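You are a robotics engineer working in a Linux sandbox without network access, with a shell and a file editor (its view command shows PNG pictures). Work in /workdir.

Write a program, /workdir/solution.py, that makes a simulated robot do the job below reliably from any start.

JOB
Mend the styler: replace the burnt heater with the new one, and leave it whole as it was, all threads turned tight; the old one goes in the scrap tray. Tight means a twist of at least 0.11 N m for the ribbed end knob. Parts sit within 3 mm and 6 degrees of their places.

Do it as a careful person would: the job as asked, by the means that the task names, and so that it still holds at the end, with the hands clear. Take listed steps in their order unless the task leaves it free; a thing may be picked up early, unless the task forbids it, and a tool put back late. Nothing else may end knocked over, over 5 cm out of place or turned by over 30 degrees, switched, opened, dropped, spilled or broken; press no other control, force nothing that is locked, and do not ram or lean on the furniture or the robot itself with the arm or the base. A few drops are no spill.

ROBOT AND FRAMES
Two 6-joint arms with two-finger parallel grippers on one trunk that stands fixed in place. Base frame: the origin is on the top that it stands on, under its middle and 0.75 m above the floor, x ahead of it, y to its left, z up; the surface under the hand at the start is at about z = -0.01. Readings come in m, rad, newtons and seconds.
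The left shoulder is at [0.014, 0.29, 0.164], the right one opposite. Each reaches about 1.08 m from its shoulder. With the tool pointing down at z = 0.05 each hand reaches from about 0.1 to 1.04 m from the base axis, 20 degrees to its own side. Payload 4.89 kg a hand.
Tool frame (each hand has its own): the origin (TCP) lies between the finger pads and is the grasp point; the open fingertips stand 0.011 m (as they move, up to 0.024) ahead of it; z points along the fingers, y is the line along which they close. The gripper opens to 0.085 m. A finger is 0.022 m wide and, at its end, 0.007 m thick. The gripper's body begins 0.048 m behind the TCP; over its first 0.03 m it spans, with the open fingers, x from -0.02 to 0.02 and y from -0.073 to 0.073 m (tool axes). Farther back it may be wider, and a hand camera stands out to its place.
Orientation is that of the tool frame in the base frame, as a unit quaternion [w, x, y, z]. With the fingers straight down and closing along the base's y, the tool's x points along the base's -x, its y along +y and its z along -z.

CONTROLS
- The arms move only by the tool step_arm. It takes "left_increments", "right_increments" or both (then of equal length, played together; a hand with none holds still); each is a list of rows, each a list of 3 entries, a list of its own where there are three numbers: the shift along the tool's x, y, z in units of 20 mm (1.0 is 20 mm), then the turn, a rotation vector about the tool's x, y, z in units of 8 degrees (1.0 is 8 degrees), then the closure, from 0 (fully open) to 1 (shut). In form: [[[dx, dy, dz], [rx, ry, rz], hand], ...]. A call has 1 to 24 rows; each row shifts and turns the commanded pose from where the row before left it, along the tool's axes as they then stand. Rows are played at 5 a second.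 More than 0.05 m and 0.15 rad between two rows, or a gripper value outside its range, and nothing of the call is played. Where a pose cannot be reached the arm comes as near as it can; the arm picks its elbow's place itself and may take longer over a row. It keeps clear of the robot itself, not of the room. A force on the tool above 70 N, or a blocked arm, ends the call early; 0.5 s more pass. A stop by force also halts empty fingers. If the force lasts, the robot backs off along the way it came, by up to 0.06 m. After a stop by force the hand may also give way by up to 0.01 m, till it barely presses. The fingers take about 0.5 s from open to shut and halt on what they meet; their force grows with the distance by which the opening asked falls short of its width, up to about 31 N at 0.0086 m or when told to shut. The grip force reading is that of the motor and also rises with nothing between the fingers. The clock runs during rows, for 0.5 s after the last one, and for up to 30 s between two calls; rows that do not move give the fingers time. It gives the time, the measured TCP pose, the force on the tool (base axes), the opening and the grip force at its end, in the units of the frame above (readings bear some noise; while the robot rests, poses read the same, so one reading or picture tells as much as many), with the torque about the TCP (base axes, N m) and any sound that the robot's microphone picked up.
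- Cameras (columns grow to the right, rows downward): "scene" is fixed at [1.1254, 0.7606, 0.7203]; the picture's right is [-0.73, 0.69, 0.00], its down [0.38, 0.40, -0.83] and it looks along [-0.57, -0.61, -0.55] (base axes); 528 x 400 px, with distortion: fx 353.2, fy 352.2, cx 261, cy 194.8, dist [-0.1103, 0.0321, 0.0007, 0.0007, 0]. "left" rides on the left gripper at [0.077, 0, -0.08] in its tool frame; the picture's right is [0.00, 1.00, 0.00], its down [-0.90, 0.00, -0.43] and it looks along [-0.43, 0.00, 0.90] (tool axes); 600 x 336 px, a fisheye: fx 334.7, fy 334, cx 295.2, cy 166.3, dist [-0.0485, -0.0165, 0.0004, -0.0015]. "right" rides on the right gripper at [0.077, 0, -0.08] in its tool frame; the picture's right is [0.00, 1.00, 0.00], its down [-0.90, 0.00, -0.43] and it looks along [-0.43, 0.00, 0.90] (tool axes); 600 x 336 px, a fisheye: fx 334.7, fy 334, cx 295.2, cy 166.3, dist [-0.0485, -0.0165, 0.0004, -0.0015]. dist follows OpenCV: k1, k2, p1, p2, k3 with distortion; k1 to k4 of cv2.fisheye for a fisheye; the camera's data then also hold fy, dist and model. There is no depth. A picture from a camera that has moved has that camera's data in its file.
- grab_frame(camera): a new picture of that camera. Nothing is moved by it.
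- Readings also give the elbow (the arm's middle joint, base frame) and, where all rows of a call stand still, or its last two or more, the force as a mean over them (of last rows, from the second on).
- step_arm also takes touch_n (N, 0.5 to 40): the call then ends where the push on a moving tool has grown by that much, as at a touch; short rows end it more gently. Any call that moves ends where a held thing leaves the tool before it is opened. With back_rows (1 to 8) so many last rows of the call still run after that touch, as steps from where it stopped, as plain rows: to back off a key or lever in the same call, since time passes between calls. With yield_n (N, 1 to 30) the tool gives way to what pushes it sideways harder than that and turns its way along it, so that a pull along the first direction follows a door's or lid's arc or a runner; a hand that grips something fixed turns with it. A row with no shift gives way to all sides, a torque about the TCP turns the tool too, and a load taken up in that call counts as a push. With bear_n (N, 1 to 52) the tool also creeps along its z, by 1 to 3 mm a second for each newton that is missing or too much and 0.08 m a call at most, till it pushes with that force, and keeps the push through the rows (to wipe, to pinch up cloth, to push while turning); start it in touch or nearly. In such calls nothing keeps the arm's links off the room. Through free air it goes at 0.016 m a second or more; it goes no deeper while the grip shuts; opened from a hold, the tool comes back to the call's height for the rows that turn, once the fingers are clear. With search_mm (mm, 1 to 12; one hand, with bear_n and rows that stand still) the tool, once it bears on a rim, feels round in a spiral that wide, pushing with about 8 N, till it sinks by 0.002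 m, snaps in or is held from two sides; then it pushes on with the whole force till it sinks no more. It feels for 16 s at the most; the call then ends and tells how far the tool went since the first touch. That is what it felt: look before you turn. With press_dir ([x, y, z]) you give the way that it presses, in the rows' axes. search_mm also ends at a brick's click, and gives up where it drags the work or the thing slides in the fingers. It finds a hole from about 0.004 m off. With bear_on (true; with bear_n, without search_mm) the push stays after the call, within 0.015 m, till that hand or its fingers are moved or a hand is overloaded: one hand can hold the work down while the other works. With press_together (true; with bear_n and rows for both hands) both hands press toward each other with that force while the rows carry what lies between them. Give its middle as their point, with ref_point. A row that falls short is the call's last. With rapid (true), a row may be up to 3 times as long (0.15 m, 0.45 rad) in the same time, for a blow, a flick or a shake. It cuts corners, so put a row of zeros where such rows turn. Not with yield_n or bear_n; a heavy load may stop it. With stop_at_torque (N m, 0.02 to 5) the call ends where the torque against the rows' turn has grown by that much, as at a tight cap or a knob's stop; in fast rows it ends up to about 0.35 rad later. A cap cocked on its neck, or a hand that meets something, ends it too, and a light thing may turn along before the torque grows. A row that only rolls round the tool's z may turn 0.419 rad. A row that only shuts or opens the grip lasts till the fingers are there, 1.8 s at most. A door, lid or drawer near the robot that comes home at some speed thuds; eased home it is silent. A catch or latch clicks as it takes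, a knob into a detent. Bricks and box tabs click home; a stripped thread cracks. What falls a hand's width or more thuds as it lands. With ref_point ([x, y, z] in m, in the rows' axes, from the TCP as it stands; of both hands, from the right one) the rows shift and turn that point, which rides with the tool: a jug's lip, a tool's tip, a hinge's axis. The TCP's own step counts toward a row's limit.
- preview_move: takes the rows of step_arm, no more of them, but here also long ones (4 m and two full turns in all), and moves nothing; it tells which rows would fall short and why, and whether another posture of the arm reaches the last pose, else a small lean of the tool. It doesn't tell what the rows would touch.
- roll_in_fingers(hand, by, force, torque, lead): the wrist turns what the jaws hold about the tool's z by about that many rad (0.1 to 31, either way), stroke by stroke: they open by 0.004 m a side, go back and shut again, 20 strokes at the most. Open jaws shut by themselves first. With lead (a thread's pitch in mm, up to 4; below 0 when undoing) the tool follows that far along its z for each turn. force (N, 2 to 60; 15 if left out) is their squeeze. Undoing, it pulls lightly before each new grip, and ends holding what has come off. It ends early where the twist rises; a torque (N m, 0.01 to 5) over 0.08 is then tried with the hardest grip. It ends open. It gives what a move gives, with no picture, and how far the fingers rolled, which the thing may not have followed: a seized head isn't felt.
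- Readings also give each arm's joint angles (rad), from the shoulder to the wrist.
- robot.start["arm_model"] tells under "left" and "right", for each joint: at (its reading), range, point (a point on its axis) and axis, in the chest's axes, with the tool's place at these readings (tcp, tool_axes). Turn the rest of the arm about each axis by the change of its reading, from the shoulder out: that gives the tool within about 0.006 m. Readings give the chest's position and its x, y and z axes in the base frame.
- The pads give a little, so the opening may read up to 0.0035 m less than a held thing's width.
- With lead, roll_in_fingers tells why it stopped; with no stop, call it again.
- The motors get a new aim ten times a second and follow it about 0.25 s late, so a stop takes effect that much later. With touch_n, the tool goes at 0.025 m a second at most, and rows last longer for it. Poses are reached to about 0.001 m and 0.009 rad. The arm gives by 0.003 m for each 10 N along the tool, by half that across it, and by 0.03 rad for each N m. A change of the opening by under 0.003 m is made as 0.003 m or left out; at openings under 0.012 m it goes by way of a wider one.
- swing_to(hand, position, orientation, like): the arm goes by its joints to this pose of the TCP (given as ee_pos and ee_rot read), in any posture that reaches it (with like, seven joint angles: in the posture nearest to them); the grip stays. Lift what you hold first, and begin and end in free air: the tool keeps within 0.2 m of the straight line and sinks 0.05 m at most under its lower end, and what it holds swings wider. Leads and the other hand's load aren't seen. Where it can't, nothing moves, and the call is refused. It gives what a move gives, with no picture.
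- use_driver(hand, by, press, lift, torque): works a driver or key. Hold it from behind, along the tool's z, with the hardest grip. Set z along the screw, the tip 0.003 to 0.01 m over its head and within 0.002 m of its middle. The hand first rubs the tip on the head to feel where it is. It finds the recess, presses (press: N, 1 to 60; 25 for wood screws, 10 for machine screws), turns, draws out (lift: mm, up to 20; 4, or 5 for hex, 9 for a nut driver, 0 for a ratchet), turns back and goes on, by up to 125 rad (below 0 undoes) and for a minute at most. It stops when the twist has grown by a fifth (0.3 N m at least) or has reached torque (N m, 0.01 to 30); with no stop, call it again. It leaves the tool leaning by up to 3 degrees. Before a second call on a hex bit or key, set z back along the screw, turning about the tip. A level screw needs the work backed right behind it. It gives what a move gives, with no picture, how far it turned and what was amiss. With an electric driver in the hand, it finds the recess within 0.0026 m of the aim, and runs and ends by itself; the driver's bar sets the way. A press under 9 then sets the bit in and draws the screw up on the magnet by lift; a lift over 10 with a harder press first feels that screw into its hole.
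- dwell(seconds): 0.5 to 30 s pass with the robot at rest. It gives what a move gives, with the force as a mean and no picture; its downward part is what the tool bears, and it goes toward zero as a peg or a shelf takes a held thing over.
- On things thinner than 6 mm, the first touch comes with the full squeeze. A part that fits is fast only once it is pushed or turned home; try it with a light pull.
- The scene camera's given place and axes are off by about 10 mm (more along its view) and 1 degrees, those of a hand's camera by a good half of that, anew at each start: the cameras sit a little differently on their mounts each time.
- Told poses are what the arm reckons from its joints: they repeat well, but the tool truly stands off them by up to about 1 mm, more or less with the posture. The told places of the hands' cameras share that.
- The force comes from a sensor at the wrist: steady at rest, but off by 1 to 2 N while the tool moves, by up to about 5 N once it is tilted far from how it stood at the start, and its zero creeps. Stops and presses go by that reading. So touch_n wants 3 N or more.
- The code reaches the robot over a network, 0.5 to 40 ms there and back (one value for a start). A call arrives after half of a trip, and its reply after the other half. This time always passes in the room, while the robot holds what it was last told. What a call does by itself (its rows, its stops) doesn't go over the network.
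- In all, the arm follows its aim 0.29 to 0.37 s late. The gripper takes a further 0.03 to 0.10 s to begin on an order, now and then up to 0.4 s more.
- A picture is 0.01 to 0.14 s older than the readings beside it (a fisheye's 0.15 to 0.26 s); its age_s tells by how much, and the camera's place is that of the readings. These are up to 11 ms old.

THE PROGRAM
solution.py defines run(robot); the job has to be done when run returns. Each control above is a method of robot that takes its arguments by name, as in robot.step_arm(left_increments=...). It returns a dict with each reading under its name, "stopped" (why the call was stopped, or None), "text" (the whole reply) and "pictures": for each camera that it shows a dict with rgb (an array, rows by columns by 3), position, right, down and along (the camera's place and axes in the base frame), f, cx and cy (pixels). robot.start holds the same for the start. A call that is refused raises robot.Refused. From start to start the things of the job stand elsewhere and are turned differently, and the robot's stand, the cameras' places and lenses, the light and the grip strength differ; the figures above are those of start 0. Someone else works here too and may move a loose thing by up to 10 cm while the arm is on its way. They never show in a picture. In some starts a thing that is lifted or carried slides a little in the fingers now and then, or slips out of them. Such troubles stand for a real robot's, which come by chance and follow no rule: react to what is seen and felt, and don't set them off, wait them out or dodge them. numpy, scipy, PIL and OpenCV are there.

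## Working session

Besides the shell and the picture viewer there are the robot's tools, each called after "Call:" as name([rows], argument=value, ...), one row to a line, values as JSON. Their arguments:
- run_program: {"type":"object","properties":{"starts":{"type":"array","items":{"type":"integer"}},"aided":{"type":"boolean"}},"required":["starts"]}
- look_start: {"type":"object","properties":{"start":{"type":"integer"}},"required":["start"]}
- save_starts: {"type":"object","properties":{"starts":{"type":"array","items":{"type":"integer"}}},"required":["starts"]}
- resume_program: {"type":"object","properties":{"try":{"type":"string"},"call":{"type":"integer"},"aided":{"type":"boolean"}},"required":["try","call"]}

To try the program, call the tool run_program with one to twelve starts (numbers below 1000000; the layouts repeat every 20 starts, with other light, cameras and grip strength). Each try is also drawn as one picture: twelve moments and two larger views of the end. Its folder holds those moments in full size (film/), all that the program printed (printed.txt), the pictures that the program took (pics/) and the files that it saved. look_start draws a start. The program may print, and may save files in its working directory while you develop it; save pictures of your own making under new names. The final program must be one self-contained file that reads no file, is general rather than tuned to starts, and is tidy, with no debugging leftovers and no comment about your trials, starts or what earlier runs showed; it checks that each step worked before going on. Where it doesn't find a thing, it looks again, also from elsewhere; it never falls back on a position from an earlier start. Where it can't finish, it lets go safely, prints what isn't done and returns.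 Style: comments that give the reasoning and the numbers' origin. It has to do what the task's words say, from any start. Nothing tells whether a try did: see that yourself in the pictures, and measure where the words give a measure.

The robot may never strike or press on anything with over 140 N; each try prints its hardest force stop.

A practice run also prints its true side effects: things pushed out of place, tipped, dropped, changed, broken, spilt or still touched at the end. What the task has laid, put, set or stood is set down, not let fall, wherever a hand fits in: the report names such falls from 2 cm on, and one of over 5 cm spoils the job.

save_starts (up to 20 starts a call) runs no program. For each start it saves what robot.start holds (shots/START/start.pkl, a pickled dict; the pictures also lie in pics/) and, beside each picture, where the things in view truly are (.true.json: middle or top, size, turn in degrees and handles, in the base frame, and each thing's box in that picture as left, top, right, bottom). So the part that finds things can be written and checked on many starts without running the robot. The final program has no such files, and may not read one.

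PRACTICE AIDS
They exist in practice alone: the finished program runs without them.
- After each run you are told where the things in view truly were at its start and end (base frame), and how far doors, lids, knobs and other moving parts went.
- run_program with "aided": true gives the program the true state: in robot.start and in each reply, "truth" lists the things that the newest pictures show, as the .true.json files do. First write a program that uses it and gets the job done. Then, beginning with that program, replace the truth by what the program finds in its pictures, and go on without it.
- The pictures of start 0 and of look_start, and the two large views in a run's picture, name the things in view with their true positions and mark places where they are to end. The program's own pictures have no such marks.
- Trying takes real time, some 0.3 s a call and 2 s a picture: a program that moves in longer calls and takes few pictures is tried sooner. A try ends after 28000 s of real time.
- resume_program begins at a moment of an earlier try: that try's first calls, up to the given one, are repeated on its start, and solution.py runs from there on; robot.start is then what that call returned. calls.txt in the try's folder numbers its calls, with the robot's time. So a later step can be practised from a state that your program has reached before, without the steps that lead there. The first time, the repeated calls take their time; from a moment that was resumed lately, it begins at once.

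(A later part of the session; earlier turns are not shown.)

Call:
run_program(starts=[0,1,2,3,4,5,6,7,8,9,10,11], aided=true)

```text
start 0: the program ran to its end; ended at 60 s after 48 calls; force stops 0; side effects: none; picture: runs/009_start0/film.png
truly, at the start (base frame, m): new heater middle [0.646, -0.012, 0.028], turned -33.0 degrees; heat shield middle [0.747, -0.005, 0.133], turned 180.0 degrees; bristle barrel middle [0.747, -0.005, 0.138], turned 180.0 degrees; ribbed end knob middle [0.747, -0.005, 0.184], turned 180.0 degrees; scrap tray top [0.972, 0.0, 0.006], turned 180.0 degrees; styler leaflet middle [0.726, -0.331, 0.123], turned 178.0 degrees; styler handle middle [0.747, -0.005, 0.096], turned 180.0 degrees
truly, at the end (base frame, m): new heater middle [0.646, -0.012, 0.028], turned -33.0 degrees; heat shield middle [0.747, -0.005, 0.133], turned 180.0 degrees; bristle barrel middle [0.747, -0.005, 0.138], turned 180.0 degrees; ribbed end knob middle [0.747, -0.005, 0.184], turned 180.0 degrees; scrap tray top [0.972, 0.0, 0.006], turned 180.0 degrees; styler handle middle [0.747, -0.005, 0.096], turned 180.0 degrees; green work board middle [0.747, -0.06, 0.019], turned 180.0 degrees; styler leaflet middle [0.726, -0.331, 0.123], turned 178.0 degrees; scrap tray middle [0.972, 0.0, 0.015], turned 180.0 degrees
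eld low [  0.   0. -19.] tilt 0 yaw -32.0 w 0.0171 gf 30.3 t 38.5 
go right [ 0.646 -0.012  0.04 ] err [0.  0.1 6.9] ang 0.21 F [0.  0.3 1.2] T [-0.05  0.   -0.01] w 0.0171 stop stopped in row 9 (right hand): t 41.0
## held down [  0.  -0. -19.] tilt 0 yaw -32.0 w 0.0171 gf 30.7 t 41.0 stopped in row 9 (right hand): the force on the tool changed by as much as was asked; the commanded pose now lies on the row's line, as far along as the tool got
grip 0.5 w 0.0423 gf 0.0 F [0.  0.  0.3] T [ 0.   -0.01  0.  ]
go right [ 0.646 -0.012  0.24 ] err [0.  0.  0.6] ang 0.0 F [-0.3  0.1  0.1] T [-0.02 -0.02 -0.02] w 0.0423 stop  t 43.8
go right [ 0.646 -0.012  0.24 ] err [0.1 0.1 0.5] ang 0.29 F [-0.4 -0.3 -0.1] T [ 0.05 -0.04 -0.01] w 0.0423 stop  t 44.6
go right [ 0.646 -0.012  0.11 ] err [ 0.2 -0.3  0.1] ang 0.29 F [-0.1  0.1  0.4] T [0. 0. 0.] w 0.0423 stop  t 46.1
go right [ 0.646 -0.012  0.047] err [ 0.3 -0.3 -0.3] ang 0.29 F [-0.4  0.1  0.7] T [ 0.   -0.04  0.01] w 0.0423 stop  t 47.7
grip 1.0 w 0.0171 gf 30.4 F [-0.1  0.1  0.7] T [0.01 0.01 0.  ]
## held gripped [ -0.   0. -19.] tilt 0 yaw -33.0 w 0.0171 gf 30.4 t 48.8 
go right [ 0.646 -0.012  0.27 ] err [0.  0.3 0.4] ang 0.13 F [ 0.   0.2 -0.3] T [-0.02  0.02  0.  ] w 0.0171 stop  t 50.7
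## held up [ -1.  -0. -18.] tilt 0 yaw -33.0 w 0.0171 gf 30.7 t 50.7 
go right [ 0.747 -0.005  0.27 ] err [-0.6  0.2 -0.3] ang 0.32 F [-0.4  0.  -0.2] T [ 0.01 -0.04  0.01] w 0.0171 stop  t 52.1
## held over [ -0.  -0. -19.] tilt 0 yaw -36.0 w 0.0171 gf 30.8 t 52.1 
go right [ 0.646 -0.012  0.27 ] err [-0.5 -0.4 -0.9] ang 0.37 F [0.2 0.2 0. ] T [-0.01  0.04  0.01] w 0.0171 stop  t 53.5
## held back [ -0.   0. -18.] tilt 1 yaw -33.0 w 0.0171 gf 30.8 t 53.5 
go right [ 0.646 -0.012  0.075] err [-0.4  0.   1. ] ang 0.37 F [ 0.1 -0.2  0. ] T [0.04 0.01 0.01] w 0.0171 stop  t 55.2
## held low [ -1.   0. -19.] tilt 1 yaw -33.0 w 0.0171 gf 30.6 t 55.2 
go right [ 0.646 -0.012  0.04 ] err [-0.3  0.   6.6] ang 0.35 F [0.3 0.  1.1] T [0.01 0.05 0.  ] w 0.0171 stop stopped in row 9 (right hand): t 57.6
## held down [ -1.   0. -19.] tilt 0 yaw -33.0 w 0.0171 gf 30.1 t 57.6 stopped in row 9 (right hand): the force on the tool changed by as much as was asked; the commanded pose now lies on the row's line, as far along as the tool got
grip 0.5 w 0.0423 gf 0.1 F [ 0.2 -0.1  0.2] T [0.01 0.04 0.  ]
go right [ 0.646 -0.012  0.24 ] err [0.9 0.4 0.1] ang 0.0 F [-0.1  0.3 -0.4] T [-0.04  0.01 -0.02] w 0.0423 stop  t 60.4
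real 96.23149585723877

start 1: the program ran to its end; ended at 29 s after 24 calls; force stops 0; side effects: none; picture: runs/009_start1/film.png
truly, at the start (base frame, m): new heater middle [0.604, 0.116, -0.001], turned 180.0 degrees; heat shield middle [0.747, -0.005, 0.133], turned 180.0 degrees; bristle barrel middle [0.747, -0.005, 0.138], turned 180.0 degrees; ribbed end knob middle [0.747, -0.005, 0.184], turned 180.0 degrees; scrap tray top [0.972, 0.0, 0.006], turned 180.0 degrees; styler leaflet middle [0.663, -0.355, 0.123], turned -176.0 degrees; styler handle middle [0.747, -0.005, 0.096], turned 180.0 degrees
truly, at the end (base frame, m): new heater middle [0.604, 0.116, -0.001], turned 180.0 degrees; heat shield middle [0.747, -0.005, 0.133], turned 180.0 degrees; bristle barrel middle [0.747, -0.005, 0.138], turned 180.0 degrees; ribbed end knob middle [0.747, -0.005, 0.184], turned 180.0 degrees; burnt heater middle [0.747, -0.005, 0.129], turned 180.0 degrees; scrap tray top [0.972, 0.0, 0.006], turned 180.0 degrees; styler handle middle [0.747, -0.005, 0.096], turned 180.0 degrees; green work board middle [0.747, -0.06, 0.019], turned 180.0 degrees; scrap tray middle [0.972, 0.0, 0.015], turned 180.0 degrees
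go left [0.4  0.35 0.4 ] err [-0.4  0.5  0.1] ang 0.26 F [ 0.1 -0.3 -0.6] T [ 0.02  0.   -0.02] w 0.0852 stop  t 1.5
go right [ 0.6   -0.035  0.36 ] err [-0.3  0.6  0. ] ang 0.11 F [-0.4  0.   0. ] T [ 0.01 -0.08 -0.01] w 0.0852 stop  t 3.5
go right [ 0.7423 -0.005   0.2866] err [-0.4  0.2 -0.8] ang 0.11 F [0.3 0.4 0.5] T [-0.04  0.03 -0.01] w 0.0852 stop  t 5.1
go right [ 0.7349 -0.005   0.2505] err [0.3 0.1 0.5] ang 0.21 F [-0.3 -0.6  1.3] T [ 0.09 -0.07  0.02] w 0.0852 stop  t 6.5
go right [0.7509 0.045  0.2685] err [0.4 0.5 0.1] ang 0.2 F [ 0.  -0.3 -0.5] T [ 0.05  0.   -0.01] w 0.0852 stop  t 7.9
go right [ 0.7509 -0.055   0.2685] err [0.2 0.5 0.5] ang 0.16 F [0.1 0.7 0.1] T [-0.11  0.02  0.02] w 0.0852 stop  t 9.2
go right [ 0.7441 -0.0215  0.2414] err [ 0.2  0.6 -0.3] ang 0.21 F [-0.1 -0.2  0. ] T [ 0.05 -0.02  0.  ] w 0.0852 stop  t 12.3
go right [0.7527 0.0108 0.2414] err [ 0.2  0.5 -0. ] ang 0.24 F [-0.4 -0.3  0. ] T [ 0.03 -0.08  0.  ] w 0.0852 stop  t 17.0
go right [ 0.7305 -0.0021  0.2414] err [ 0.5  0.4 -0.3] ang 0.34 F [ 0.4  0.7 -0.1] T [-0.07  0.05  0.  ] w 0.0852 stop  t 20.1
go right [ 0.747 -0.005  0.215] err [ 0.3 -0.2 -0.2] ang 0.11 F [0.1 0.2 0.6] T [-0.01  0.02  0.  ] w 0.0852 stop  t 25.1
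go right [ 0.747 -0.005  0.24 ] err [ 0.5 -0.1 -0.4] ang 0.16 F [ 0.  -0.2 -0.3] T [ 0.02 -0.03 -0.02] w 0.0852 stop  t 26.0
go right [0.604 0.116 0.24 ] err [-0.4  0.9 -0.7] ang 0.2 F [ 0.2 -0.3 -0.2] T [ 0.04  0.02 -0.02] w 0.0424 stop  t 27.7
go right [0.604 0.116 0.11 ] err [-0.3  0.4 -0.4] ang 0.16 F [-0.1  0.4  0.1] T [-0.04 -0.02  0.02] w 0.0424 stop  t 29.1
## LYING {'name': 'new heater', 'centre': [0.604, 0.116, -0.001], 'size': [0.018, 0.017, 0.052], 'yaw': 180.0, 'tilt': 90, 'foot_top_z': [-0.014, 0.011]}

start 2: the program ran to its end; ended at 63 s after 48 calls; force stops 0; side effects: none; picture: runs/009_start2/film.png
truly, at the start (base frame, m): new heater middle [0.579, 0.031, 0.028], turned -146.0 degrees; bristle barrel middle [0.747, -0.005, 0.138], turned -180.0 degrees; ribbed end knob middle [0.747, -0.005, 0.184], turned -180.0 degrees; scrap tray top [0.972, 0.0, 0.006], turned -180.0 degrees; styler handle middle [0.747, -0.005, 0.096], turned -180.0 degrees; styler leaflet middle [0.808, -0.339, 0.123], turned -176.0 degrees
truly, at the end (base frame, m): new heater middle [0.579, 0.03, 0.028], turned -145.0 degrees; heat shield middle [0.747, -0.005, 0.133], turned 180.0 degrees; bristle barrel middle [0.747, -0.005, 0.138], turned 180.0 degrees; ribbed end knob middle [0.747, -0.005, 0.184], turned -180.0 degrees; scrap tray top [0.972, 0.0, 0.006], turned 180.0 degrees; styler handle middle [0.747, -0.005, 0.096], turned 180.0 degrees; green work board middle [0.747, -0.06, 0.019], turned 180.0 degrees
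## held low [ -0.  -1. -18.] tilt 0 yaw -145.0 w 0.0171 gf 24.9 t 39.4 
go right [0.579 0.031 0.04 ] err [ 0.1 -0.6  6.8] ang 0.16 F [0.2 0.  1.5] T [0.   0.03 0.01] w 0.0171 stop stopped in row 9 (right hand): t 41.8
## held down [ -0.  -0. -19.] tilt 0 yaw -145.0 w 0.0171 gf 24.8 t 41.8 stopped in row 9 (right hand): the force on the tool changed by as much as was asked; the commanded pose now lies on the row's line, as far along as the tool got
grip 0.5 w 0.0423 gf 0.0 F [0.3 0.1 0.2] T [-0.02  0.04  0.01]
go right [0.579 0.031 0.24 ] err [-0.8  0.   0. ] ang 0.0 F [0.3 0.1 0.4] T [-0.02  0.06 -0.01] w 0.0423 stop  t 44.6
go right [0.579 0.03  0.24 ] err [-0.6  1.1 -0.1] ang 0.16 F [0.2 0.1 0.2] T [-0.02  0.04 -0.01] w 0.0423 stop  t 45.5
go right [0.579 0.03  0.11 ] err [ 0.3  0.4 -0.3] ang 0.16 F [-0.3  0.3  0.4] T [-0.04 -0.04  0.02] w 0.0423 stop  t 47.0
go right [0.579 0.03  0.047] err [ 0.2  0.2 -0.2] ang 0.16 F [0.5 1.1 1.2] T [-0.16  0.07  0.01] w 0.0423 stop  t 48.6
grip 1.0 w 0.0171 gf 24.7 F [-0.1  0.5  1.1] T [-0.11 -0.02  0.02]
## held gripped [ -0.  -0. -19.] tilt 0 yaw -145.0 w 0.0171 gf 24.7 t 50.4 
go right [0.579 0.03  0.27 ] err [ 0.  -0.1 -0.4] ang 0.26 F [ 0.3  0.4 -0.5] T [-0.06  0.05 -0.01] w 0.0171 stop  t 52.3
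## held up [ -1.   0. -19.] tilt 0 yaw -145.0 w 0.0171 gf 24.4 t 52.3 
go right [ 0.747 -0.005  0.27 ] err [-0.3 -0.6 -0.4] ang 0.32 F [0.5 1.4 0. ] T [-0.21  0.06  0.01] w 0.0171 stop  t 54.0
## held over [ -1.  -0. -19.] tilt 0 yaw -145.0 w 0.0171 gf 25.4 t 54.0 
go right [0.579 0.03  0.27 ] err [-0.1  0.2 -0.5] ang 0.26 F [ 0.8  0.  -0.1] T [0.01 0.12 0.01] w 0.0171 stop  t 55.7
## held back [ -1.  -0. -19.] tilt 0 yaw -145.0 w 0.0171 gf 25.0 t 55.7 
go right [0.579 0.03  0.075] err [ 0.5  0.6 -0.1] ang 0.26 F [-0.3  0.7  0.4] T [-0.11 -0.05  0.01] w 0.0171 stop  t 57.4
## held low [ -1.  -1. -19.] tilt 0 yaw -145.0 w 0.0171 gf 25.2 t 57.4 
go right [0.579 0.03  0.04 ] err [0.3 0.4 7. ] ang 0.26 F [-0.2  0.3  1.3] T [-0.03 -0.03  0.02] w 0.0171 stop stopped in row 9 (right hand): t 59.8
## held down [ -0.  -0. -19.] tilt 0 yaw -145.0 w 0.0171 gf 25.2 t 59.8 stopped in row 9 (right hand): the force on the tool changed by as much as was asked; the commanded pose now lies on the row's line, as far along as the tool got
grip 0.5 w 0.0423 gf 0.2 F [-0.3  0.3  0.4] T [-0.04 -0.04  0.02]
go right [0.579 0.03  0.24 ] err [-0.3 -0.6 -0.3] ang 0.0 F [0.1 0.1 0.1] T [-0.02  0.02 -0.01] w 0.0423 stop  t 62.6
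real 96.71004843711853

start 3: the program ran to its end; ended at 64 s after 48 calls; force stops 0; side effects: none; picture: runs/009_start3/film.png
truly, at the start (base frame, m): new heater middle [0.717, -0.082, 0.028], turned 129.0 degrees; bristle barrel middle [0.747, -0.005, 0.138], turned -180.0 degrees; ribbed end knob middle [0.747, -0.005, 0.184], turned -180.0 degrees; scrap tray top [0.972, 0.0, 0.006], turned -180.0 degrees; styler handle middle [0.747, -0.005, 0.096], turned -180.0 degrees
truly, at the end (base frame, m): new heater middle [0.717, -0.083, 0.028], turned 139.0 degrees; heat shield middle [0.747, -0.005, 0.133], turned -180.0 degrees; bristle barrel middle [0.747, -0.005, 0.138], turned -180.0 degrees; ribbed end knob middle [0.747, -0.005, 0.184], turned -180.0 degrees; scrap tray top [0.972, 0.0, 0.006], turned -180.0 degrees; styler handle middle [0.747, -0.005, 0.096], turned -180.0 degrees; green work board middle [0.747, -0.06, 0.019], turned -180.0 degrees; styler leaflet middle [0.701, -0.362, 0.123], turned -175.0 degrees; scrap tray middle [0.972, 0.0, 0.015], turned -180.0 degrees
 tilt 0 yaw 129.0 w 0.0179 gf 24.4 t 40.8 
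go right [ 0.717 -0.082  0.04 ] err [0.3 0.3 5.8] ang 0.34 F [0.3 0.2 0.4] T [-0.02  0.05  0.  ] w 0.0179 stop stopped in row 9 (right hand): t 43.2
## held down [ -0.  -0. -18.] tilt 0 yaw 129.0 w 0.0179 gf 24.7 t 43.2 stopped in row 9 (right hand): the force on the tool changed by as much as was asked; the commanded pose now lies on the row's line, as far along as the tool got
grip 0.5 w 0.0429 gf 0.1 F [0.1 0.3 0. ] T [-0.03  0.    0.  ]
go right [ 0.717 -0.082  0.24 ] err [-0.3  0.2  0. ] ang 0.11 F [ 0.2  0.  -0.5] T [-0.01  0.01  0.  ] w 0.0429 stop  t 45.9
go right [ 0.717 -0.082  0.24 ] err [-0.1  0.3 -0.2] ang 0.57 F [-0.2  0.2 -0.4] T [-0.04 -0.04 -0.01] w 0.0429 stop  t 46.7
go right [ 0.717 -0.082  0.11 ] err [-0.2 -0.1 -0.4] ang 0.44 F [ 0.4  0.6 -0.1] T [-0.05  0.06  0.01] w 0.0429 stop  t 48.1
go right [ 0.717 -0.082  0.047] err [-0.2 -0.2 -0.1] ang 0.28 F [0.2 0.5 0. ] T [-0.06  0.02  0.  ] w 0.0429 stop  t 49.6
grip 1.0 w 0.0179 gf 25.1 F [ 0.4 -0.1  0.3] T [-0.01  0.   -0.01]
## held gripped [  0.   0. -19.] tilt 0 yaw 129.0 w 0.0179 gf 25.1 t 50.6 
go right [ 0.717 -0.082  0.27 ] err [-0.1  0.3  0.3] ang 0.34 F [ 0.2  0.2 -1.2] T [-0.02  0.01 -0.01] w 0.0179 stop  t 52.5
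## held up [  0.  -0. -19.] tilt 0 yaw 129.0 w 0.0179 gf 24.9 t 52.5 
go right [ 0.747 -0.005  0.27 ] err [-0.8  1.  -0.8] ang 0.41 F [ 0.2 -0.1 -0.3] T [0.02 0.02 0.  ] w 0.0179 stop  t 54.9
## held over [  1.   0. -19.] tilt 0 yaw 61.0 w 0.0179 gf 25.0 t 54.9 
go right [ 0.717 -0.082  0.27 ] err [-0.3  0.6 -0.1] ang 0.19 F [ 0.2  0.3 -0.8] T [-0.04  0.04 -0.01] w 0.0179 stop  t 57.5
## held back [  0.   0. -19.] tilt 0 yaw 129.0 w 0.0179 gf 24.9 t 57.5 
go right [ 0.717 -0.082  0.075] err [ 0.1  0.1 -0.1] ang 0.25 F [ 0.  -0.1 -0.7] T [ 0.04 -0.01 -0.01] w 0.0179 stop  t 59.1
## held low [ -0.  -0. -19.] tilt 0 yaw 129.0 w 0.0179 gf 24.6 t 59.1 
go right [ 0.717 -0.082  0.04 ] err [ 0.  -0.7  7.1] ang 0.22 F [ 0.  -0.1  0.6] T [0.03 0.   0.  ] w 0.0173 stop stopped in row 9 (right hand): t 61.5
## held down [  0.  -0. -19.] tilt 0 yaw 139.0 w 0.0173 gf 25.1 t 61.5 stopped in row 9 (right hand): the force on the tool changed by as much as was asked; the commanded pose now lies on the row's line, as far along as the tool got
grip 0.5 w 0.0422 gf 0.1 F [0.1 0.  0.1] T [0.02 0.01 0.  ]
go right [ 0.717 -0.082  0.24 ] err [-0.7  0.6  0. ] ang 0.26 F [ 0.1  0.2 -0.4] T [-0.01  0.    0.  ] w 0.0422 stop  t 64.2
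real 94.4387800693512

start 4: the program ran to its end; ended at 61 s after 48 calls; force stops 0; side effects: none; picture: runs/009_start4/film.png
truly, at the start (base frame, m): new heater middle [0.541, -0.153, 0.028], turned -32.0 degrees; heat shield middle [0.747, -0.105, 0.133], turned 180.0 degrees; bristle barrel middle [0.747, -0.105, 0.138], turned 180.0 degrees; ribbed end knob middle [0.747, -0.105, 0.184], turned 180.0 degrees; scrap tray top [0.972, -0.1, 0.006], turned 180.0 degrees; styler handle middle [0.747, -0.105, 0.096], turned 180.0 degrees; styler leaflet middle [0.728, -0.465, 0.123], turned -176.0 degrees; green work board middle [0.747, -0.16, 0.019], turned 180.0 degrees
truly, at the end (base frame, m): new heater middle [0.541, -0.153, 0.028], turned -33.0 degrees; heat shield middle [0.747, -0.105, 0.133], turned 180.0 degrees; bristle barrel middle [0.747, -0.105, 0.138], turned 180.0 degrees; ribbed end knob middle [0.747, -0.105, 0.184], turned 180.0 degrees; scrap tray top [0.972, -0.1, 0.006], turned 180.0 degrees; styler handle middle [0.747, -0.105, 0.096], turned 180.0 degrees; green work board middle [0.747, -0.16, 0.019], turned 180.0 degrees; styler leaflet middle [0.728, -0.465, 0.123], turned -176.0 degrees
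0 w 0.0175 gf 28.7 t 39.1 
go right [ 0.541 -0.153  0.04 ] err [ 0.9 -0.2  6.8] ang 0.36 F [-0.3  0.   1.1] T [-0.01 -0.05  0.01] w 0.0175 stop stopped in row 9 (right hand): t 41.5
## held down [ -1.   0. -19.] tilt 0 yaw -32.0 w 0.0175 gf 29.1 t 41.5 stopped in row 9 (right hand): the force on the tool changed by as much as was asked; the commanded pose now lies on the row's line, as far along as the tool got
grip 0.5 w 0.0424 gf 0.1 F [-0.5  0.   0.7] T [-0.01 -0.04  0.01]
go right [ 0.541 -0.153  0.24 ] err [ 0.2 -0.2  0.3] ang 0.11 F [-0.4  0.3 -0.5] T [-0.04 -0.05  0.01] w 0.0424 stop  t 44.2
go right [ 0.541 -0.153  0.24 ] err [ 0.3 -0.2  0.2] ang 0.34 F [-0.6  0.6 -0.2] T [-0.08 -0.08 -0.01] w 0.0424 stop  t 45.0
go right [ 0.541 -0.153  0.11 ] err [-0.4  0.2 -0.1] ang 0.46 F [-0.1 -0.6  1. ] T [0.11 0.   0.02] w 0.0424 stop  t 46.5
go right [ 0.541 -0.153  0.047] err [-0.2  0.4 -0.3] ang 0.34 F [-0.4  0.1  0.7] T [-0.02 -0.04  0.01] w 0.0424 stop  t 47.9
grip 1.0 w 0.0173 gf 28.6 F [-0.1  0.6  0.6] T [-0.12  0.01  0.02]
## held gripped [  0.  -0. -19.] tilt 0 yaw -33.0 w 0.0173 gf 28.6 t 49.0 
go right [ 0.541 -0.153  0.27 ] err [ 0.6 -0.3  0.2] ang 0.34 F [-0.3  0.   0.3] T [ 0.01 -0.03  0.01] w 0.0173 stop  t 50.8
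## held up [  0.  -1. -19.] tilt 0 yaw -33.0 w 0.0173 gf 29.2 t 50.8 
go right [ 0.747 -0.105  0.27 ] err [ 1.2  0.  -1.3] ang 0.46 F [-0.6  0.2 -0.1] T [-0.03 -0.09  0.02] w 0.0173 stop  t 52.6
## held over [ -0.  -1. -19.] tilt 0 yaw -33.0 w 0.0173 gf 28.3 t 52.6 
go right [ 0.541 -0.153  0.27 ] err [ 0.2 -0.3 -0.2] ang 0.34 F [-0.1  0.4  0.6] T [-0.05  0.01  0.01] w 0.0173 stop  t 54.5
## held back [ -0.  -1. -19.] tilt 0 yaw -33.0 w 0.0173 gf 28.8 t 54.5 
go right [ 0.541 -0.153  0.075] err [0.  0.  0.4] ang 0.34 F [ 0.2 -0.2  0.7] T [0.02 0.04 0.02] w 0.0173 stop  t 56.1
## held low [  0.   0. -18.] tilt 0 yaw -33.0 w 0.0173 gf 28.7 t 56.1 
go right [ 0.541 -0.153  0.04 ] err [-0.4  0.2  6.4] ang 0.34 F [-0.8  0.2  1.5] T [-0.05 -0.14  0.01] w 0.0173 stop stopped in row 9 (right hand): t 58.5
## held down [  0.  -0. -18.] tilt 0 yaw -33.0 w 0.0173 gf 28.6 t 58.5 stopped in row 9 (right hand): the force on the tool changed by as much as was asked; the commanded pose now lies on the row's line, as far along as the tool got
grip 0.5 w 0.0424 gf 0.0 F [-0.6  0.1  0.9] T [-0.02 -0.08  0.01]
go right [ 0.541 -0.153  0.24 ] err [-0.6  0.1  0.5] ang 0.0 F [-0.4  0.   0. ] T [ 0.01 -0.04 -0.01] w 0.0424 stop  t 61.2
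real 91.22204256057739

start 5: the program ran to its end; ended at 69 s after 48 calls; force stops 0; side effects: none; picture: runs/009_start5/film.png
truly, at the start (base frame, m): new heater middle [0.736, 0.076, 0.028], turned -78.0 degrees; bristle barrel middle [0.747, -0.005, 0.138], turned -180.0 degrees; ribbed end knob middle [0.747, -0.005, 0.184], turned -180.0 degrees; scrap tray top [0.972, 0.0, 0.006], turned -180.0 degrees
truly, at the end (base frame, m): new heater middle [0.737, 0.076, 0.028], turned -83.0 degrees; heat shield middle [0.747, -0.005, 0.133], turned 180.0 degrees; bristle barrel middle [0.747, -0.005, 0.138], turned 180.0 degrees; ribbed end knob middle [0.747, -0.005, 0.184], turned -180.0 degrees; scrap tray top [0.972, 0.0, 0.006], turned 180.0 degrees; styler handle middle [0.747, -0.005, 0.096], turned 180.0 degrees; green work board middle [0.747, -0.06, 0.019], turned 180.0 degrees; scrap tray middle [0.972, 0.0, 0.015], turned 180.0 degrees
held low [  1.  -0. -18.] tilt 0 yaw -82.0 w 0.0173 gf 40.5 t 43.8 
go right [0.736 0.076 0.04 ] err [0.3 0.  6. ] ang 0.29 F [-0.2  0.1  1.8] T [-0.05 -0.03  0.01] w 0.0173 stop stopped in row 9 (right hand): t 46.3
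## held down [  1.   0. -18.] tilt 0 yaw -82.0 w 0.0173 gf 40.7 t 46.3 stopped in row 9 (right hand): the force on the tool changed by as much as was asked; the commanded pose now lies on the row's line, as far along as the tool got
grip 0.5 w 0.042 gf 0.0 F [-0.2 -0.1  0.5] T [ 0.01 -0.04  0.02]
go right [0.736 0.076 0.24 ] err [-0.4  0.8  0.2] ang 0.14 F [-0.5  0.2 -0.1] T [ 0.   -0.07 -0.01] w 0.042 stop  t 49.1
go right [0.737 0.076 0.24 ] err [-0.1  0.7  0. ] ang 0.28 F [-0.7 -0.4 -0.1] T [ 0.03 -0.11 -0.01] w 0.042 stop  t 50.0
go right [0.737 0.076 0.11 ] err [0.1 0.  0.5] ang 0.28 F [-0.1  0.   0.8] T [ 0.01 -0.01  0.01] w 0.042 stop  t 51.5
go right [0.737 0.076 0.047] err [ 0.1  0.3 -0.1] ang 0.28 F [-0.6  0.3  0.7] T [-0.03 -0.08  0.02] w 0.042 stop  t 53.0
grip 1.0 w 0.0173 gf 40.9 F [-0.4  0.2  0.9] T [-0.01 -0.07  0.03]
## held gripped [ -0.   1. -19.] tilt 0 yaw -82.0 w 0.0173 gf 40.9 t 54.1 
go right [0.737 0.076 0.27 ] err [-0.2  1.2  0.7] ang 0.34 F [-0.2  0.  -0.5] T [-0.01 -0.02 -0.01] w 0.0173 stop  t 56.0
## held up [  0.  -0. -22.] tilt 1 yaw -84.0 w 0.0173 gf 40.7 t 56.0 
go right [ 0.747 -0.005  0.27 ] err [-0.3  0.3  0.2] ang 0.46 F [-0.6  0.2  0.1] T [-0.02 -0.07  0.01] w 0.0173 stop  t 58.9
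## held over [ -1.  -0. -21.] tilt 1 yaw -1.0 w 0.0173 gf 40.7 t 58.9 
go right [0.737 0.076 0.27 ] err [0.1 0.3 0. ] ang 0.33 F [-0.2  0.  -0.1] T [ 0.   -0.04  0.01] w 0.0173 stop  t 61.9
## held back [ -0.   1. -22.] tilt 1 yaw -83.0 w 0.0173 gf 41.2 t 61.9 
go right [0.737 0.076 0.075] err [ 0.  -0.5  0.5] ang 0.26 F [-0.4  0.3  0. ] T [-0.04 -0.07  0.01] w 0.0173 stop  t 63.6
## held low [  0.   1. -22.] tilt 1 yaw -83.0 w 0.0173 gf 40.8 t 63.6 
go right [0.737 0.076 0.04 ] err [-0.4 -0.4  9.6] ang 0.26 F [-0.4  0.2  1.1] T [-0.03 -0.04  0.02] w 0.0173 stop stopped in row 9 (right hand): t 65.9
## held down [  0.   0. -22.] tilt 1 yaw -83.0 w 0.0173 gf 40.8 t 65.9 stopped in row 9 (right hand): the force on the tool changed by as much as was asked; the commanded pose now lies on the row's line, as far along as the tool got
grip 0.5 w 0.042 gf 0.0 F [ 0.  -0.1  0.9] T [0.   0.02 0.01]
go right [0.737 0.076 0.24 ] err [ 0.4  0.  -0.3] ang 0.0 F [-0.4  0.1 -0.3] T [-0.01 -0.05  0.02] w 0.042 stop  t 68.7
real 105.2933988571167

start 6: the program ran to its end; ended at 69 s after 48 calls; force stops 0; side effects: none; picture: runs/009_start6/film.png
truly, at the start (base frame, m): new heater middle [0.771, -0.084, 0.028], turned -149.0 degrees; bristle barrel middle [0.747, -0.005, 0.138], turned 180.0 degrees; ribbed end knob middle [0.747, -0.005, 0.184], turned 180.0 degrees; scrap tray top [0.972, 0.0, 0.006], turned 180.0 degrees; styler leaflet middle [0.711, -0.335, 0.123], turned -177.0 degrees; styler handle middle [0.747, -0.005, 0.096], turned 180.0 degrees
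truly, at the end (base frame, m): new heater middle [0.77, -0.084, 0.028], turned -148.0 degrees; heat shield middle [0.747, -0.005, 0.133], turned 180.0 degrees; bristle barrel middle [0.747, -0.005, 0.138], turned 180.0 degrees; ribbed end knob middle [0.747, -0.005, 0.184], turned 180.0 degrees; scrap tray top [0.972, 0.0, 0.006], turned 180.0 degrees; styler handle middle [0.747, -0.005, 0.096], turned 180.0 degrees; green work board middle [0.747, -0.06, 0.019], turned 180.0 degrees; styler leaflet middle [0.711, -0.335, 0.123], turned -177.0 degrees; scrap tray middle [0.972, 0.0, 0.015], turned 180.0 degrees
aw -149.0 w 0.0172 gf 24.9 t 43.6 
go right [ 0.771 -0.084  0.04 ] err [ 0.4 -0.1  6.7] ang 0.25 F [0.4 0.3 1.3] T [-0.04  0.05  0.01] w 0.0172 stop stopped in row 9 (right hand): t 46.0
## held down [ -0.   0. -19.] tilt 0 yaw -149.0 w 0.0172 gf 24.5 t 46.0 stopped in row 9 (right hand): the force on the tool changed by as much as was asked; the commanded pose now lies on the row's line, as far along as the tool got
grip 0.5 w 0.0422 gf 0.1 F [-0.1  0.2  0.5] T [-0.03 -0.01  0.  ]
go right [ 0.771 -0.084  0.24 ] err [-0.3  0.3  0.4] ang 0.0 F [ 0.1  0.5 -0.1] T [-0.08  0.   -0.01] w 0.0422 stop  t 48.7
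go right [ 0.771 -0.084  0.24 ] err [-0.2  0.2  0.4] ang 0.37 F [-0.1  0.5 -0.3] T [-0.07 -0.02 -0.02] w 0.0422 stop  t 49.5
go right [ 0.771 -0.084  0.11 ] err [-0.1  0.2  0.5] ang 0.37 F [0.3 0.  0.2] T [-0.01  0.02  0.01] w 0.0422 stop  t 51.0
go right [ 0.771 -0.084  0.047] err [ 0.  -0.1  0.5] ang 0.37 F [-0.4  0.1  0.2] T [-0.03 -0.05  0.  ] w 0.0422 stop  t 52.4
grip 1.0 w 0.0172 gf 24.7 F [-0.3  0.2  1. ] T [-0.03 -0.07  0.  ]
## held gripped [  0.  -1. -19.] tilt 0 yaw -148.0 w 0.0172 gf 24.7 t 53.5 
go right [ 0.771 -0.084  0.27 ] err [-0.1  0.3  0.5] ang 0.37 F [ 0.1  0.  -0.3] T [0.   0.01 0.  ] w 0.0172 stop  t 55.3
## held up [  0.  -0. -20.] tilt 1 yaw -148.0 w 0.0172 gf 24.8 t 55.3 
go right [ 0.747 -0.005  0.27 ] err [ 0.1  0.1 -0.1] ang 0.56 F [0. 0. 0.] T [ 0.   -0.01  0.  ] w 0.0172 stop  t 58.7
## held over [ -3.   1. -19.] tilt 0 yaw 106.0 w 0.0172 gf 24.8 t 58.7 
go right [ 0.771 -0.084  0.27 ] err [0.5 0.4 0.6] ang 0.32 F [ 0.1  0.4 -0.1] T [-0.08  0.03  0.  ] w 0.0172 stop  t 62.2
## held back [ -0.  -0. -20.] tilt 0 yaw -148.0 w 0.0172 gf 25.1 t 62.2 
go right [ 0.771 -0.084  0.075] err [ 0.1  0.6 -0.1] ang 0.22 F [ 0.  -0.4  0. ] T [ 0.06 -0.01  0.01] w 0.0172 stop  t 63.8
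## held low [ -1.  -1. -19.] tilt 0 yaw -148.0 w 0.0172 gf 25.0 t 63.8 
go right [ 0.771 -0.084  0.04 ] err [-0.3  0.4  7.2] ang 0.32 F [0.2 0.3 1.2] T [-0.05  0.02  0.01] w 0.0172 stop stopped in row 9 (right hand): t 66.2
## held down [ -1.  -0. -19.] tilt 0 yaw -148.0 w 0.0172 gf 25.1 t 66.2 stopped in row 9 (right hand): the force on the tool changed by as much as was asked; the commanded pose now lies on the row's line, as far along as the tool got
grip 0.5 w 0.0422 gf 0.0 F [0.  0.4 0.7] T [-0.06  0.01  0.  ]
go right [ 0.771 -0.084  0.24 ] err [-0.3  0.4  0.1] ang 0.16 F [-0.3  0.2 -0.2] T [-0.04 -0.04  0.  ] w 0.0422 stop  t 68.9
real 107.41387581825256

start 7: the program ran to its end; ended at 62 s after 48 calls; force stops 0; side effects: none; picture: runs/009_start7/film.png
truly, at the start (base frame, m): new heater middle [0.559, -0.072, 0.028], turned -178.0 degrees; bristle barrel middle [0.747, -0.005, 0.138], turned 180.0 degrees; ribbed end knob middle [0.747, -0.005, 0.184], turned 180.0 degrees; scrap tray top [0.972, 0.0, 0.006], turned 180.0 degrees; styler leaflet middle [0.716, -0.369, 0.123], turned -176.0 degrees; styler handle middle [0.747, -0.005, 0.096], turned 180.0 degrees
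truly, at the end (base frame, m): new heater middle [0.559, -0.072, 0.028], turned -178.0 degrees; bristle barrel middle [0.747, -0.005, 0.138], turned 180.0 degrees; ribbed end knob middle [0.747, -0.005, 0.184], turned 180.0 degrees; scrap tray top [0.972, 0.0, 0.006], turned 180.0 degrees; styler handle middle [0.747, -0.005, 0.096], turned 180.0 degrees; green work board middle [0.747, -0.06, 0.019], turned 180.0 degrees; styler leaflet middle [0.716, -0.369, 0.123], turned -176.0 degrees
t 0 yaw -178.0 w 0.0172 gf 39.0 t 39.5 
go right [ 0.559 -0.072  0.04 ] err [0.6 0.2 7.2] ang 0.26 F [-0.1 -0.1  1.3] T [-0.01  0.    0.  ] w 0.0172 stop stopped in row 9 (right hand): t 41.9
## held down [ -1.  -0. -19.] tilt 0 yaw -178.0 w 0.0172 gf 39.1 t 41.9 stopped in row 9 (right hand): the force on the tool changed by as much as was asked; the commanded pose now lies on the row's line, as far along as the tool got
grip 0.5 w 0.0424 gf 0.0 F [ 0.  -0.1  0.9] T [ 0.02  0.01 -0.01]
go right [ 0.559 -0.072  0.24 ] err [0.3 0.  0.4] ang 0.16 F [-0.3  0.3 -0.1] T [-0.04 -0.04  0.01] w 0.0424 stop  t 44.7
go right [ 0.559 -0.072  0.24 ] err [0.4 0.3 0.2] ang 0.54 F [-0.4 -0.1 -0.4] T [ 0.   -0.04  0.  ] w 0.0424 stop  t 45.6
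go right [ 0.559 -0.072  0.11 ] err [0.  0.3 0.7] ang 0.36 F [ 0.4 -0.2 -0.2] T [0.03 0.07 0.01] w 0.042 stop  t 47.1
go right [ 0.559 -0.072  0.047] err [-0.1  0.2  0.4] ang 0.38 F [-0.3 -0.1  0.3] T [ 0.   -0.05  0.01] w 0.042 stop  t 48.6
grip 1.0 w 0.0172 gf 38.8 F [-0.1 -0.4  0.3] T [0.   0.   0.01]
## held gripped [  0.  -0. -19.] tilt 0 yaw -178.0 w 0.0172 gf 38.8 t 49.7 
go right [ 0.559 -0.072  0.27 ] err [-0.1  0.1  0.2] ang 0.38 F [ 0.  -0.1 -0.8] T [0.   0.03 0.01] w 0.0172 stop  t 51.6
## held up [  0.  -0. -19.] tilt 0 yaw -178.0 w 0.0172 gf 39.1 t 51.6 
go right [ 0.747 -0.005  0.27 ] err [ 0.3 -0.8 -0.9] ang 0.43 F [-0.6 -0.7 -0.4] T [ 0.09 -0.08  0.01] w 0.0172 stop  t 53.3
## held over [ -0.  -0. -19.] tilt 0 yaw -178.0 w 0.0172 gf 38.9 t 53.3 
go right [ 0.559 -0.072  0.27 ] err [0.5 0.1 0.6] ang 0.38 F [ 0.1 -0.2 -0.6] T [ 0.03  0.03 -0.01] w 0.0172 stop  t 55.0
## held back [ -0.  -0. -20.] tilt 0 yaw -178.0 w 0.0172 gf 38.4 t 55.0 
go right [ 0.559 -0.072  0.075] err [-0.3 -0.4  1.2] ang 0.38 F [-0.2 -0.4  0.2] T [ 0.07 -0.01  0.  ] w 0.0172 stop  t 56.7
## held low [ -1.   0. -19.] tilt 0 yaw -178.0 w 0.0172 gf 38.5 t 56.7 
go right [ 0.559 -0.072  0.04 ] err [-0.3 -0.3  7.6] ang 0.38 F [ 0.1 -0.1  0.9] T [-0.01  0.04  0.01] w 0.0172 stop stopped in row 9 (right hand): t 59.1
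## held down [  0.   0. -20.] tilt 0 yaw -178.0 w 0.0172 gf 38.9 t 59.1 stopped in row 9 (right hand): the force on the tool changed by as much as was asked; the commanded pose now lies on the row's line, as far along as the tool got
grip 0.5 w 0.0424 gf 0.1 F [ 0.1 -0.2  0.2] T [0.02 0.02 0.03]
go right [ 0.559 -0.072  0.24 ] err [-0.1  0.1 -0.2] ang 0.11 F [ 0.2 -0.1 -0.1] T [ 0.02  0.03 -0.02] w 0.0424 stop  t 61.9
real 94.7140097618103

start 8: the program ran to its end; ended at 64 s after 48 calls; force stops 0; side effects: none; picture: runs/009_start8/film.png
truly, at the start (base frame, m): new heater middle [0.547, 0.007, 0.028], turned 2.0 degrees; bristle barrel middle [0.747, -0.005, 0.138], turned 180.0 degrees; ribbed end knob middle [0.747, -0.005, 0.184], turned 180.0 degrees; scrap tray top [0.972, 0.0, 0.006], turned 180.0 degrees; styler leaflet middle [0.697, -0.369, 0.123], turned -173.0 degrees
truly, at the end (base frame, m): new heater middle [0.547, 0.009, 0.028], turned 1.0 degrees; heat shield middle [0.747, -0.005, 0.133], turned 180.0 degrees; bristle barrel middle [0.747, -0.005, 0.138], turned 180.0 degrees; ribbed end knob middle [0.747, -0.005, 0.184], turned 180.0 degrees; scrap tray top [0.972, 0.0, 0.006], turned 180.0 degrees; styler handle middle [0.747, -0.005, 0.096], turned 180.0 degrees; green work board middle [0.747, -0.06, 0.019], turned 180.0 degrees; styler leaflet middle [0.697, -0.369, 0.123], turned -173.0 degrees
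172 stop  t 40.2
## held low [ -1.   1. -18.] tilt 1 yaw 1.0 w 0.0172 gf 25.3 t 40.2 
go right [0.547 0.007 0.04 ] err [0.8 0.5 6.3] ang 0.2 F [-0.2  0.5  0.7] T [-0.05 -0.04  0.01] w 0.0172 stop stopped in row 9 (right hand): t 42.7
## held down [ -1.   1. -18.] tilt 1 yaw 1.0 w 0.0172 gf 25.7 t 42.7 stopped in row 9 (right hand): the force on the tool changed by as much as was asked; the commanded pose now lies on the row's line, as far along as the tool got
grip 0.5 w 0.0424 gf 0.0 F [-0.2  0.2  0.4] T [ 0.   -0.03  0.02]
go right [0.547 0.007 0.24 ] err [-0.1 -0.1  0. ] ang 0.16 F [-0.2  0.  -0.3] T [ 0.02 -0.02 -0.01] w 0.0424 stop  t 45.4
go right [0.547 0.008 0.24 ] err [-0.9 -0.2  0.1] ang 0.2 F [-0.3  0.2 -0.4] T [ 0.   -0.04 -0.01] w 0.0424 stop  t 46.3
go right [0.547 0.008 0.11 ] err [ 0.1  0.5 -0.5] ang 0.28 F [-0.3  0.2  0.7] T [-0.02 -0.05  0.01] w 0.0424 stop  t 47.8
go right [0.547 0.008 0.047] err [ 0.5  0.4 -0.6] ang 0.2 F [0.  0.  0.6] T [0.03 0.01 0.  ] w 0.0424 stop  t 49.3
grip 1.0 w 0.0172 gf 25.5 F [-0.3  0.   0.8] T [ 0.01 -0.04  0.  ]
## held gripped [ -0.   1. -19.] tilt 0 yaw 1.0 w 0.0172 gf 25.5 t 51.0 
go right [0.547 0.008 0.27 ] err [ 0.  -0.2  0. ] ang 0.2 F [ 0.   0.5 -0.3] T [-0.05  0.   -0.02] w 0.0172 stop  t 52.8
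## held up [ -1.   0. -19.] tilt 0 yaw 1.0 w 0.0172 gf 26.2 t 52.8 
go right [ 0.747 -0.005  0.27 ] err [-0.7 -0.3  0. ] ang 0.28 F [-0.1  0.4 -0.7] T [-0.04 -0.02  0.  ] w 0.0172 stop  t 54.7
## held over [ -0.   0. -18.] tilt 0 yaw 1.0 w 0.0172 gf 25.5 t 54.7 
go right [0.547 0.008 0.27 ] err [-0.1 -0.2 -0.9] ang 0.2 F [0.1 0.3 0.3] T [-0.02  0.04  0.  ] w 0.0172 stop  t 56.6
## held back [ -1.   0. -18.] tilt 0 yaw 1.0 w 0.0172 gf 25.4 t 56.6 
go right [0.547 0.008 0.075] err [-0.3 -0.3  0. ] ang 0.2 F [-0.1  0.5  0.8] T [-0.06  0.01  0.01] w 0.0172 stop  t 58.3
## held low [ -1.   0. -18.] tilt 0 yaw 1.0 w 0.0172 gf 25.6 t 58.3 
go right [0.547 0.008 0.04 ] err [0.8 0.3 6.3] ang 0.2 F [ 0.1 -0.1  0.4] T [ 0.02 -0.01  0.03] w 0.0172 stop stopped in row 9 (right hand): t 60.8
## held down [ -1.   1. -18.] tilt 0 yaw 1.0 w 0.0172 gf 25.9 t 60.8 stopped in row 9 (right hand): the force on the tool changed by as much as was asked; the commanded pose now lies on the row's line, as far along as the tool got
grip 0.5 w 0.0424 gf 0.1 F [ 0.2 -0.2  0.1] T [0.04 0.01 0.02]
go right [0.547 0.008 0.24 ] err [-1.2  0.3  0.5] ang 0.16 F [ 0.1  0.1 -0.3] T [-0.02  0.03 -0.02] w 0.0424 stop  t 63.7
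real 98.15145325660706

start 9: the program ran to its end; ended at 64 s after 48 calls; force stops 0; side effects: none; picture: runs/009_start9/film.png
truly, at the start (base frame, m): new heater middle [0.646, -0.07, 0.028], turned -99.0 degrees; bristle barrel middle [0.747, -0.005, 0.138], turned -180.0 degrees; ribbed end knob middle [0.747, -0.005, 0.184], turned -180.0 degrees; scrap tray top [0.972, 0.0, 0.006], turned -180.0 degrees
truly, at the end (base frame, m): new heater middle [0.646, -0.071, 0.028], turned -100.0 degrees; heat shield middle [0.747, -0.005, 0.133], turned -180.0 degrees; bristle barrel middle [0.747, -0.005, 0.138], turned -180.0 degrees; ribbed end knob middle [0.747, -0.005, 0.184], turned -180.0 degrees; scrap tray top [0.972, 0.0, 0.006], turned -180.0 degrees; styler handle middle [0.747, -0.005, 0.096], turned -180.0 degrees; green work board middle [0.747, -0.06, 0.019], turned -180.0 degrees; styler leaflet middle [0.869, -0.35, 0.123], turned -178.0 degrees; scrap tray middle [0.972, 0.0, 0.015], turned -180.0 degrees
low [  0.  -0. -19.] tilt 0 yaw -100.0 w 0.018 gf 26.3 t 40.3 
go right [ 0.646 -0.07   0.04 ] err [ 0.2 -0.3  6.7] ang 0.29 F [0.3 0.1 0.3] T [0.01 0.04 0.01] w 0.018 stop stopped in row 9 (right hand): t 42.8
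## held down [ -0.  -1. -19.] tilt 0 yaw -100.0 w 0.018 gf 26.1 t 42.8 stopped in row 9 (right hand): the force on the tool changed by as much as was asked; the commanded pose now lies on the row's line, as far along as the tool got
grip 0.5 w 0.0428 gf 0.0 F [-0.1  0.1 -0.1] T [-0.02  0.    0.02]
go right [ 0.646 -0.07   0.24 ] err [-0.8  0.1  0.8] ang 0.16 F [ 0.4  0.4 -0.6] T [-0.05  0.08  0.  ] w 0.0428 stop  t 45.8
go right [ 0.646 -0.071  0.24 ] err [0.  0.8 0.5] ang 0.37 F [ 0.5  0.3 -0.5] T [-0.04  0.07 -0.01] w 0.0428 stop  t 46.7
go right [ 0.646 -0.071  0.11 ] err [-0.2  0.5 -0.1] ang 0.35 F [ 0.3  0.  -0.2] T [0.   0.06 0.03] w 0.0428 stop  t 48.2
go right [ 0.646 -0.071  0.047] err [-0.1  0.5 -0.2] ang 0.35 F [ 0.4 -0.1  0.4] T [0.02 0.05 0.02] w 0.0428 stop  t 49.8
grip 1.0 w 0.018 gf 26.5 F [0.2 0.2 0.4] T [0.02 0.07 0.  ]
## held gripped [  0.  -1. -19.] tilt 0 yaw -100.0 w 0.018 gf 26.5 t 51.1 
go right [ 0.646 -0.071  0.27 ] err [-0.3  1.   0.3] ang 0.35 F [ 0.  -0.3 -0.8] T [ 0.02  0.   -0.01] w 0.018 stop  t 53.0
## held up [  0.   0. -19.] tilt 0 yaw -100.0 w 0.018 gf 25.7 t 53.0 
go right [ 0.747 -0.005  0.27 ] err [-0.3  0.7 -0.7] ang 0.16 F [ 0.2 -0.2 -0.8] T [0.02 0.03 0.01] w 0.018 stop  t 54.8
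## held over [  0.   0. -19.] tilt 0 yaw -133.0 w 0.018 gf 26.1 t 54.8 
go right [ 0.646 -0.071  0.27 ] err [-0.6  0.5 -0.3] ang 0.33 F [ 1.   0.2 -0.5] T [-0.05  0.16  0.  ] w 0.018 stop  t 56.7
## held back [  1.  -1. -19.] tilt 0 yaw -100.0 w 0.018 gf 26.0 t 56.7 
go right [ 0.646 -0.071  0.075] err [ 0.1 -0.1 -0.1] ang 0.33 F [ 0.3  0.  -0.4] T [0.   0.05 0.03] w 0.018 stop  t 58.4
## held low [ -0.   0. -19.] tilt 0 yaw -100.0 w 0.018 gf 25.4 t 58.4 
go right [ 0.646 -0.071  0.04 ] err [ 0.3 -0.1  6.9] ang 0.33 F [0.5 0.1 0.7] T [0.02 0.07 0.03] w 0.018 stop stopped in row 9 (right hand): t 60.9
## held down [ -0.   0. -19.] tilt 0 yaw -100.0 w 0.018 gf 25.8 t 60.9 stopped in row 9 (right hand): the force on the tool changed by as much as was asked; the commanded pose now lies on the row's line, as far along as the tool got
grip 0.5 w 0.0428 gf 0.1 F [ 0.5 -0.1 -0.2] T [0.02 0.08 0.02]
go right [ 0.646 -0.071  0.24 ] err [ 0.3 -0.2  0.3] ang 0.11 F [ 0.4 -0.2 -0.6] T [0.02 0.07 0.01] w 0.0428 stop  t 63.7
real 98.78649258613586

start 10: the program ran to its end; ended at 60 s after 48 calls; force stops 0; side effects: none; picture: runs/009_start10/film.png
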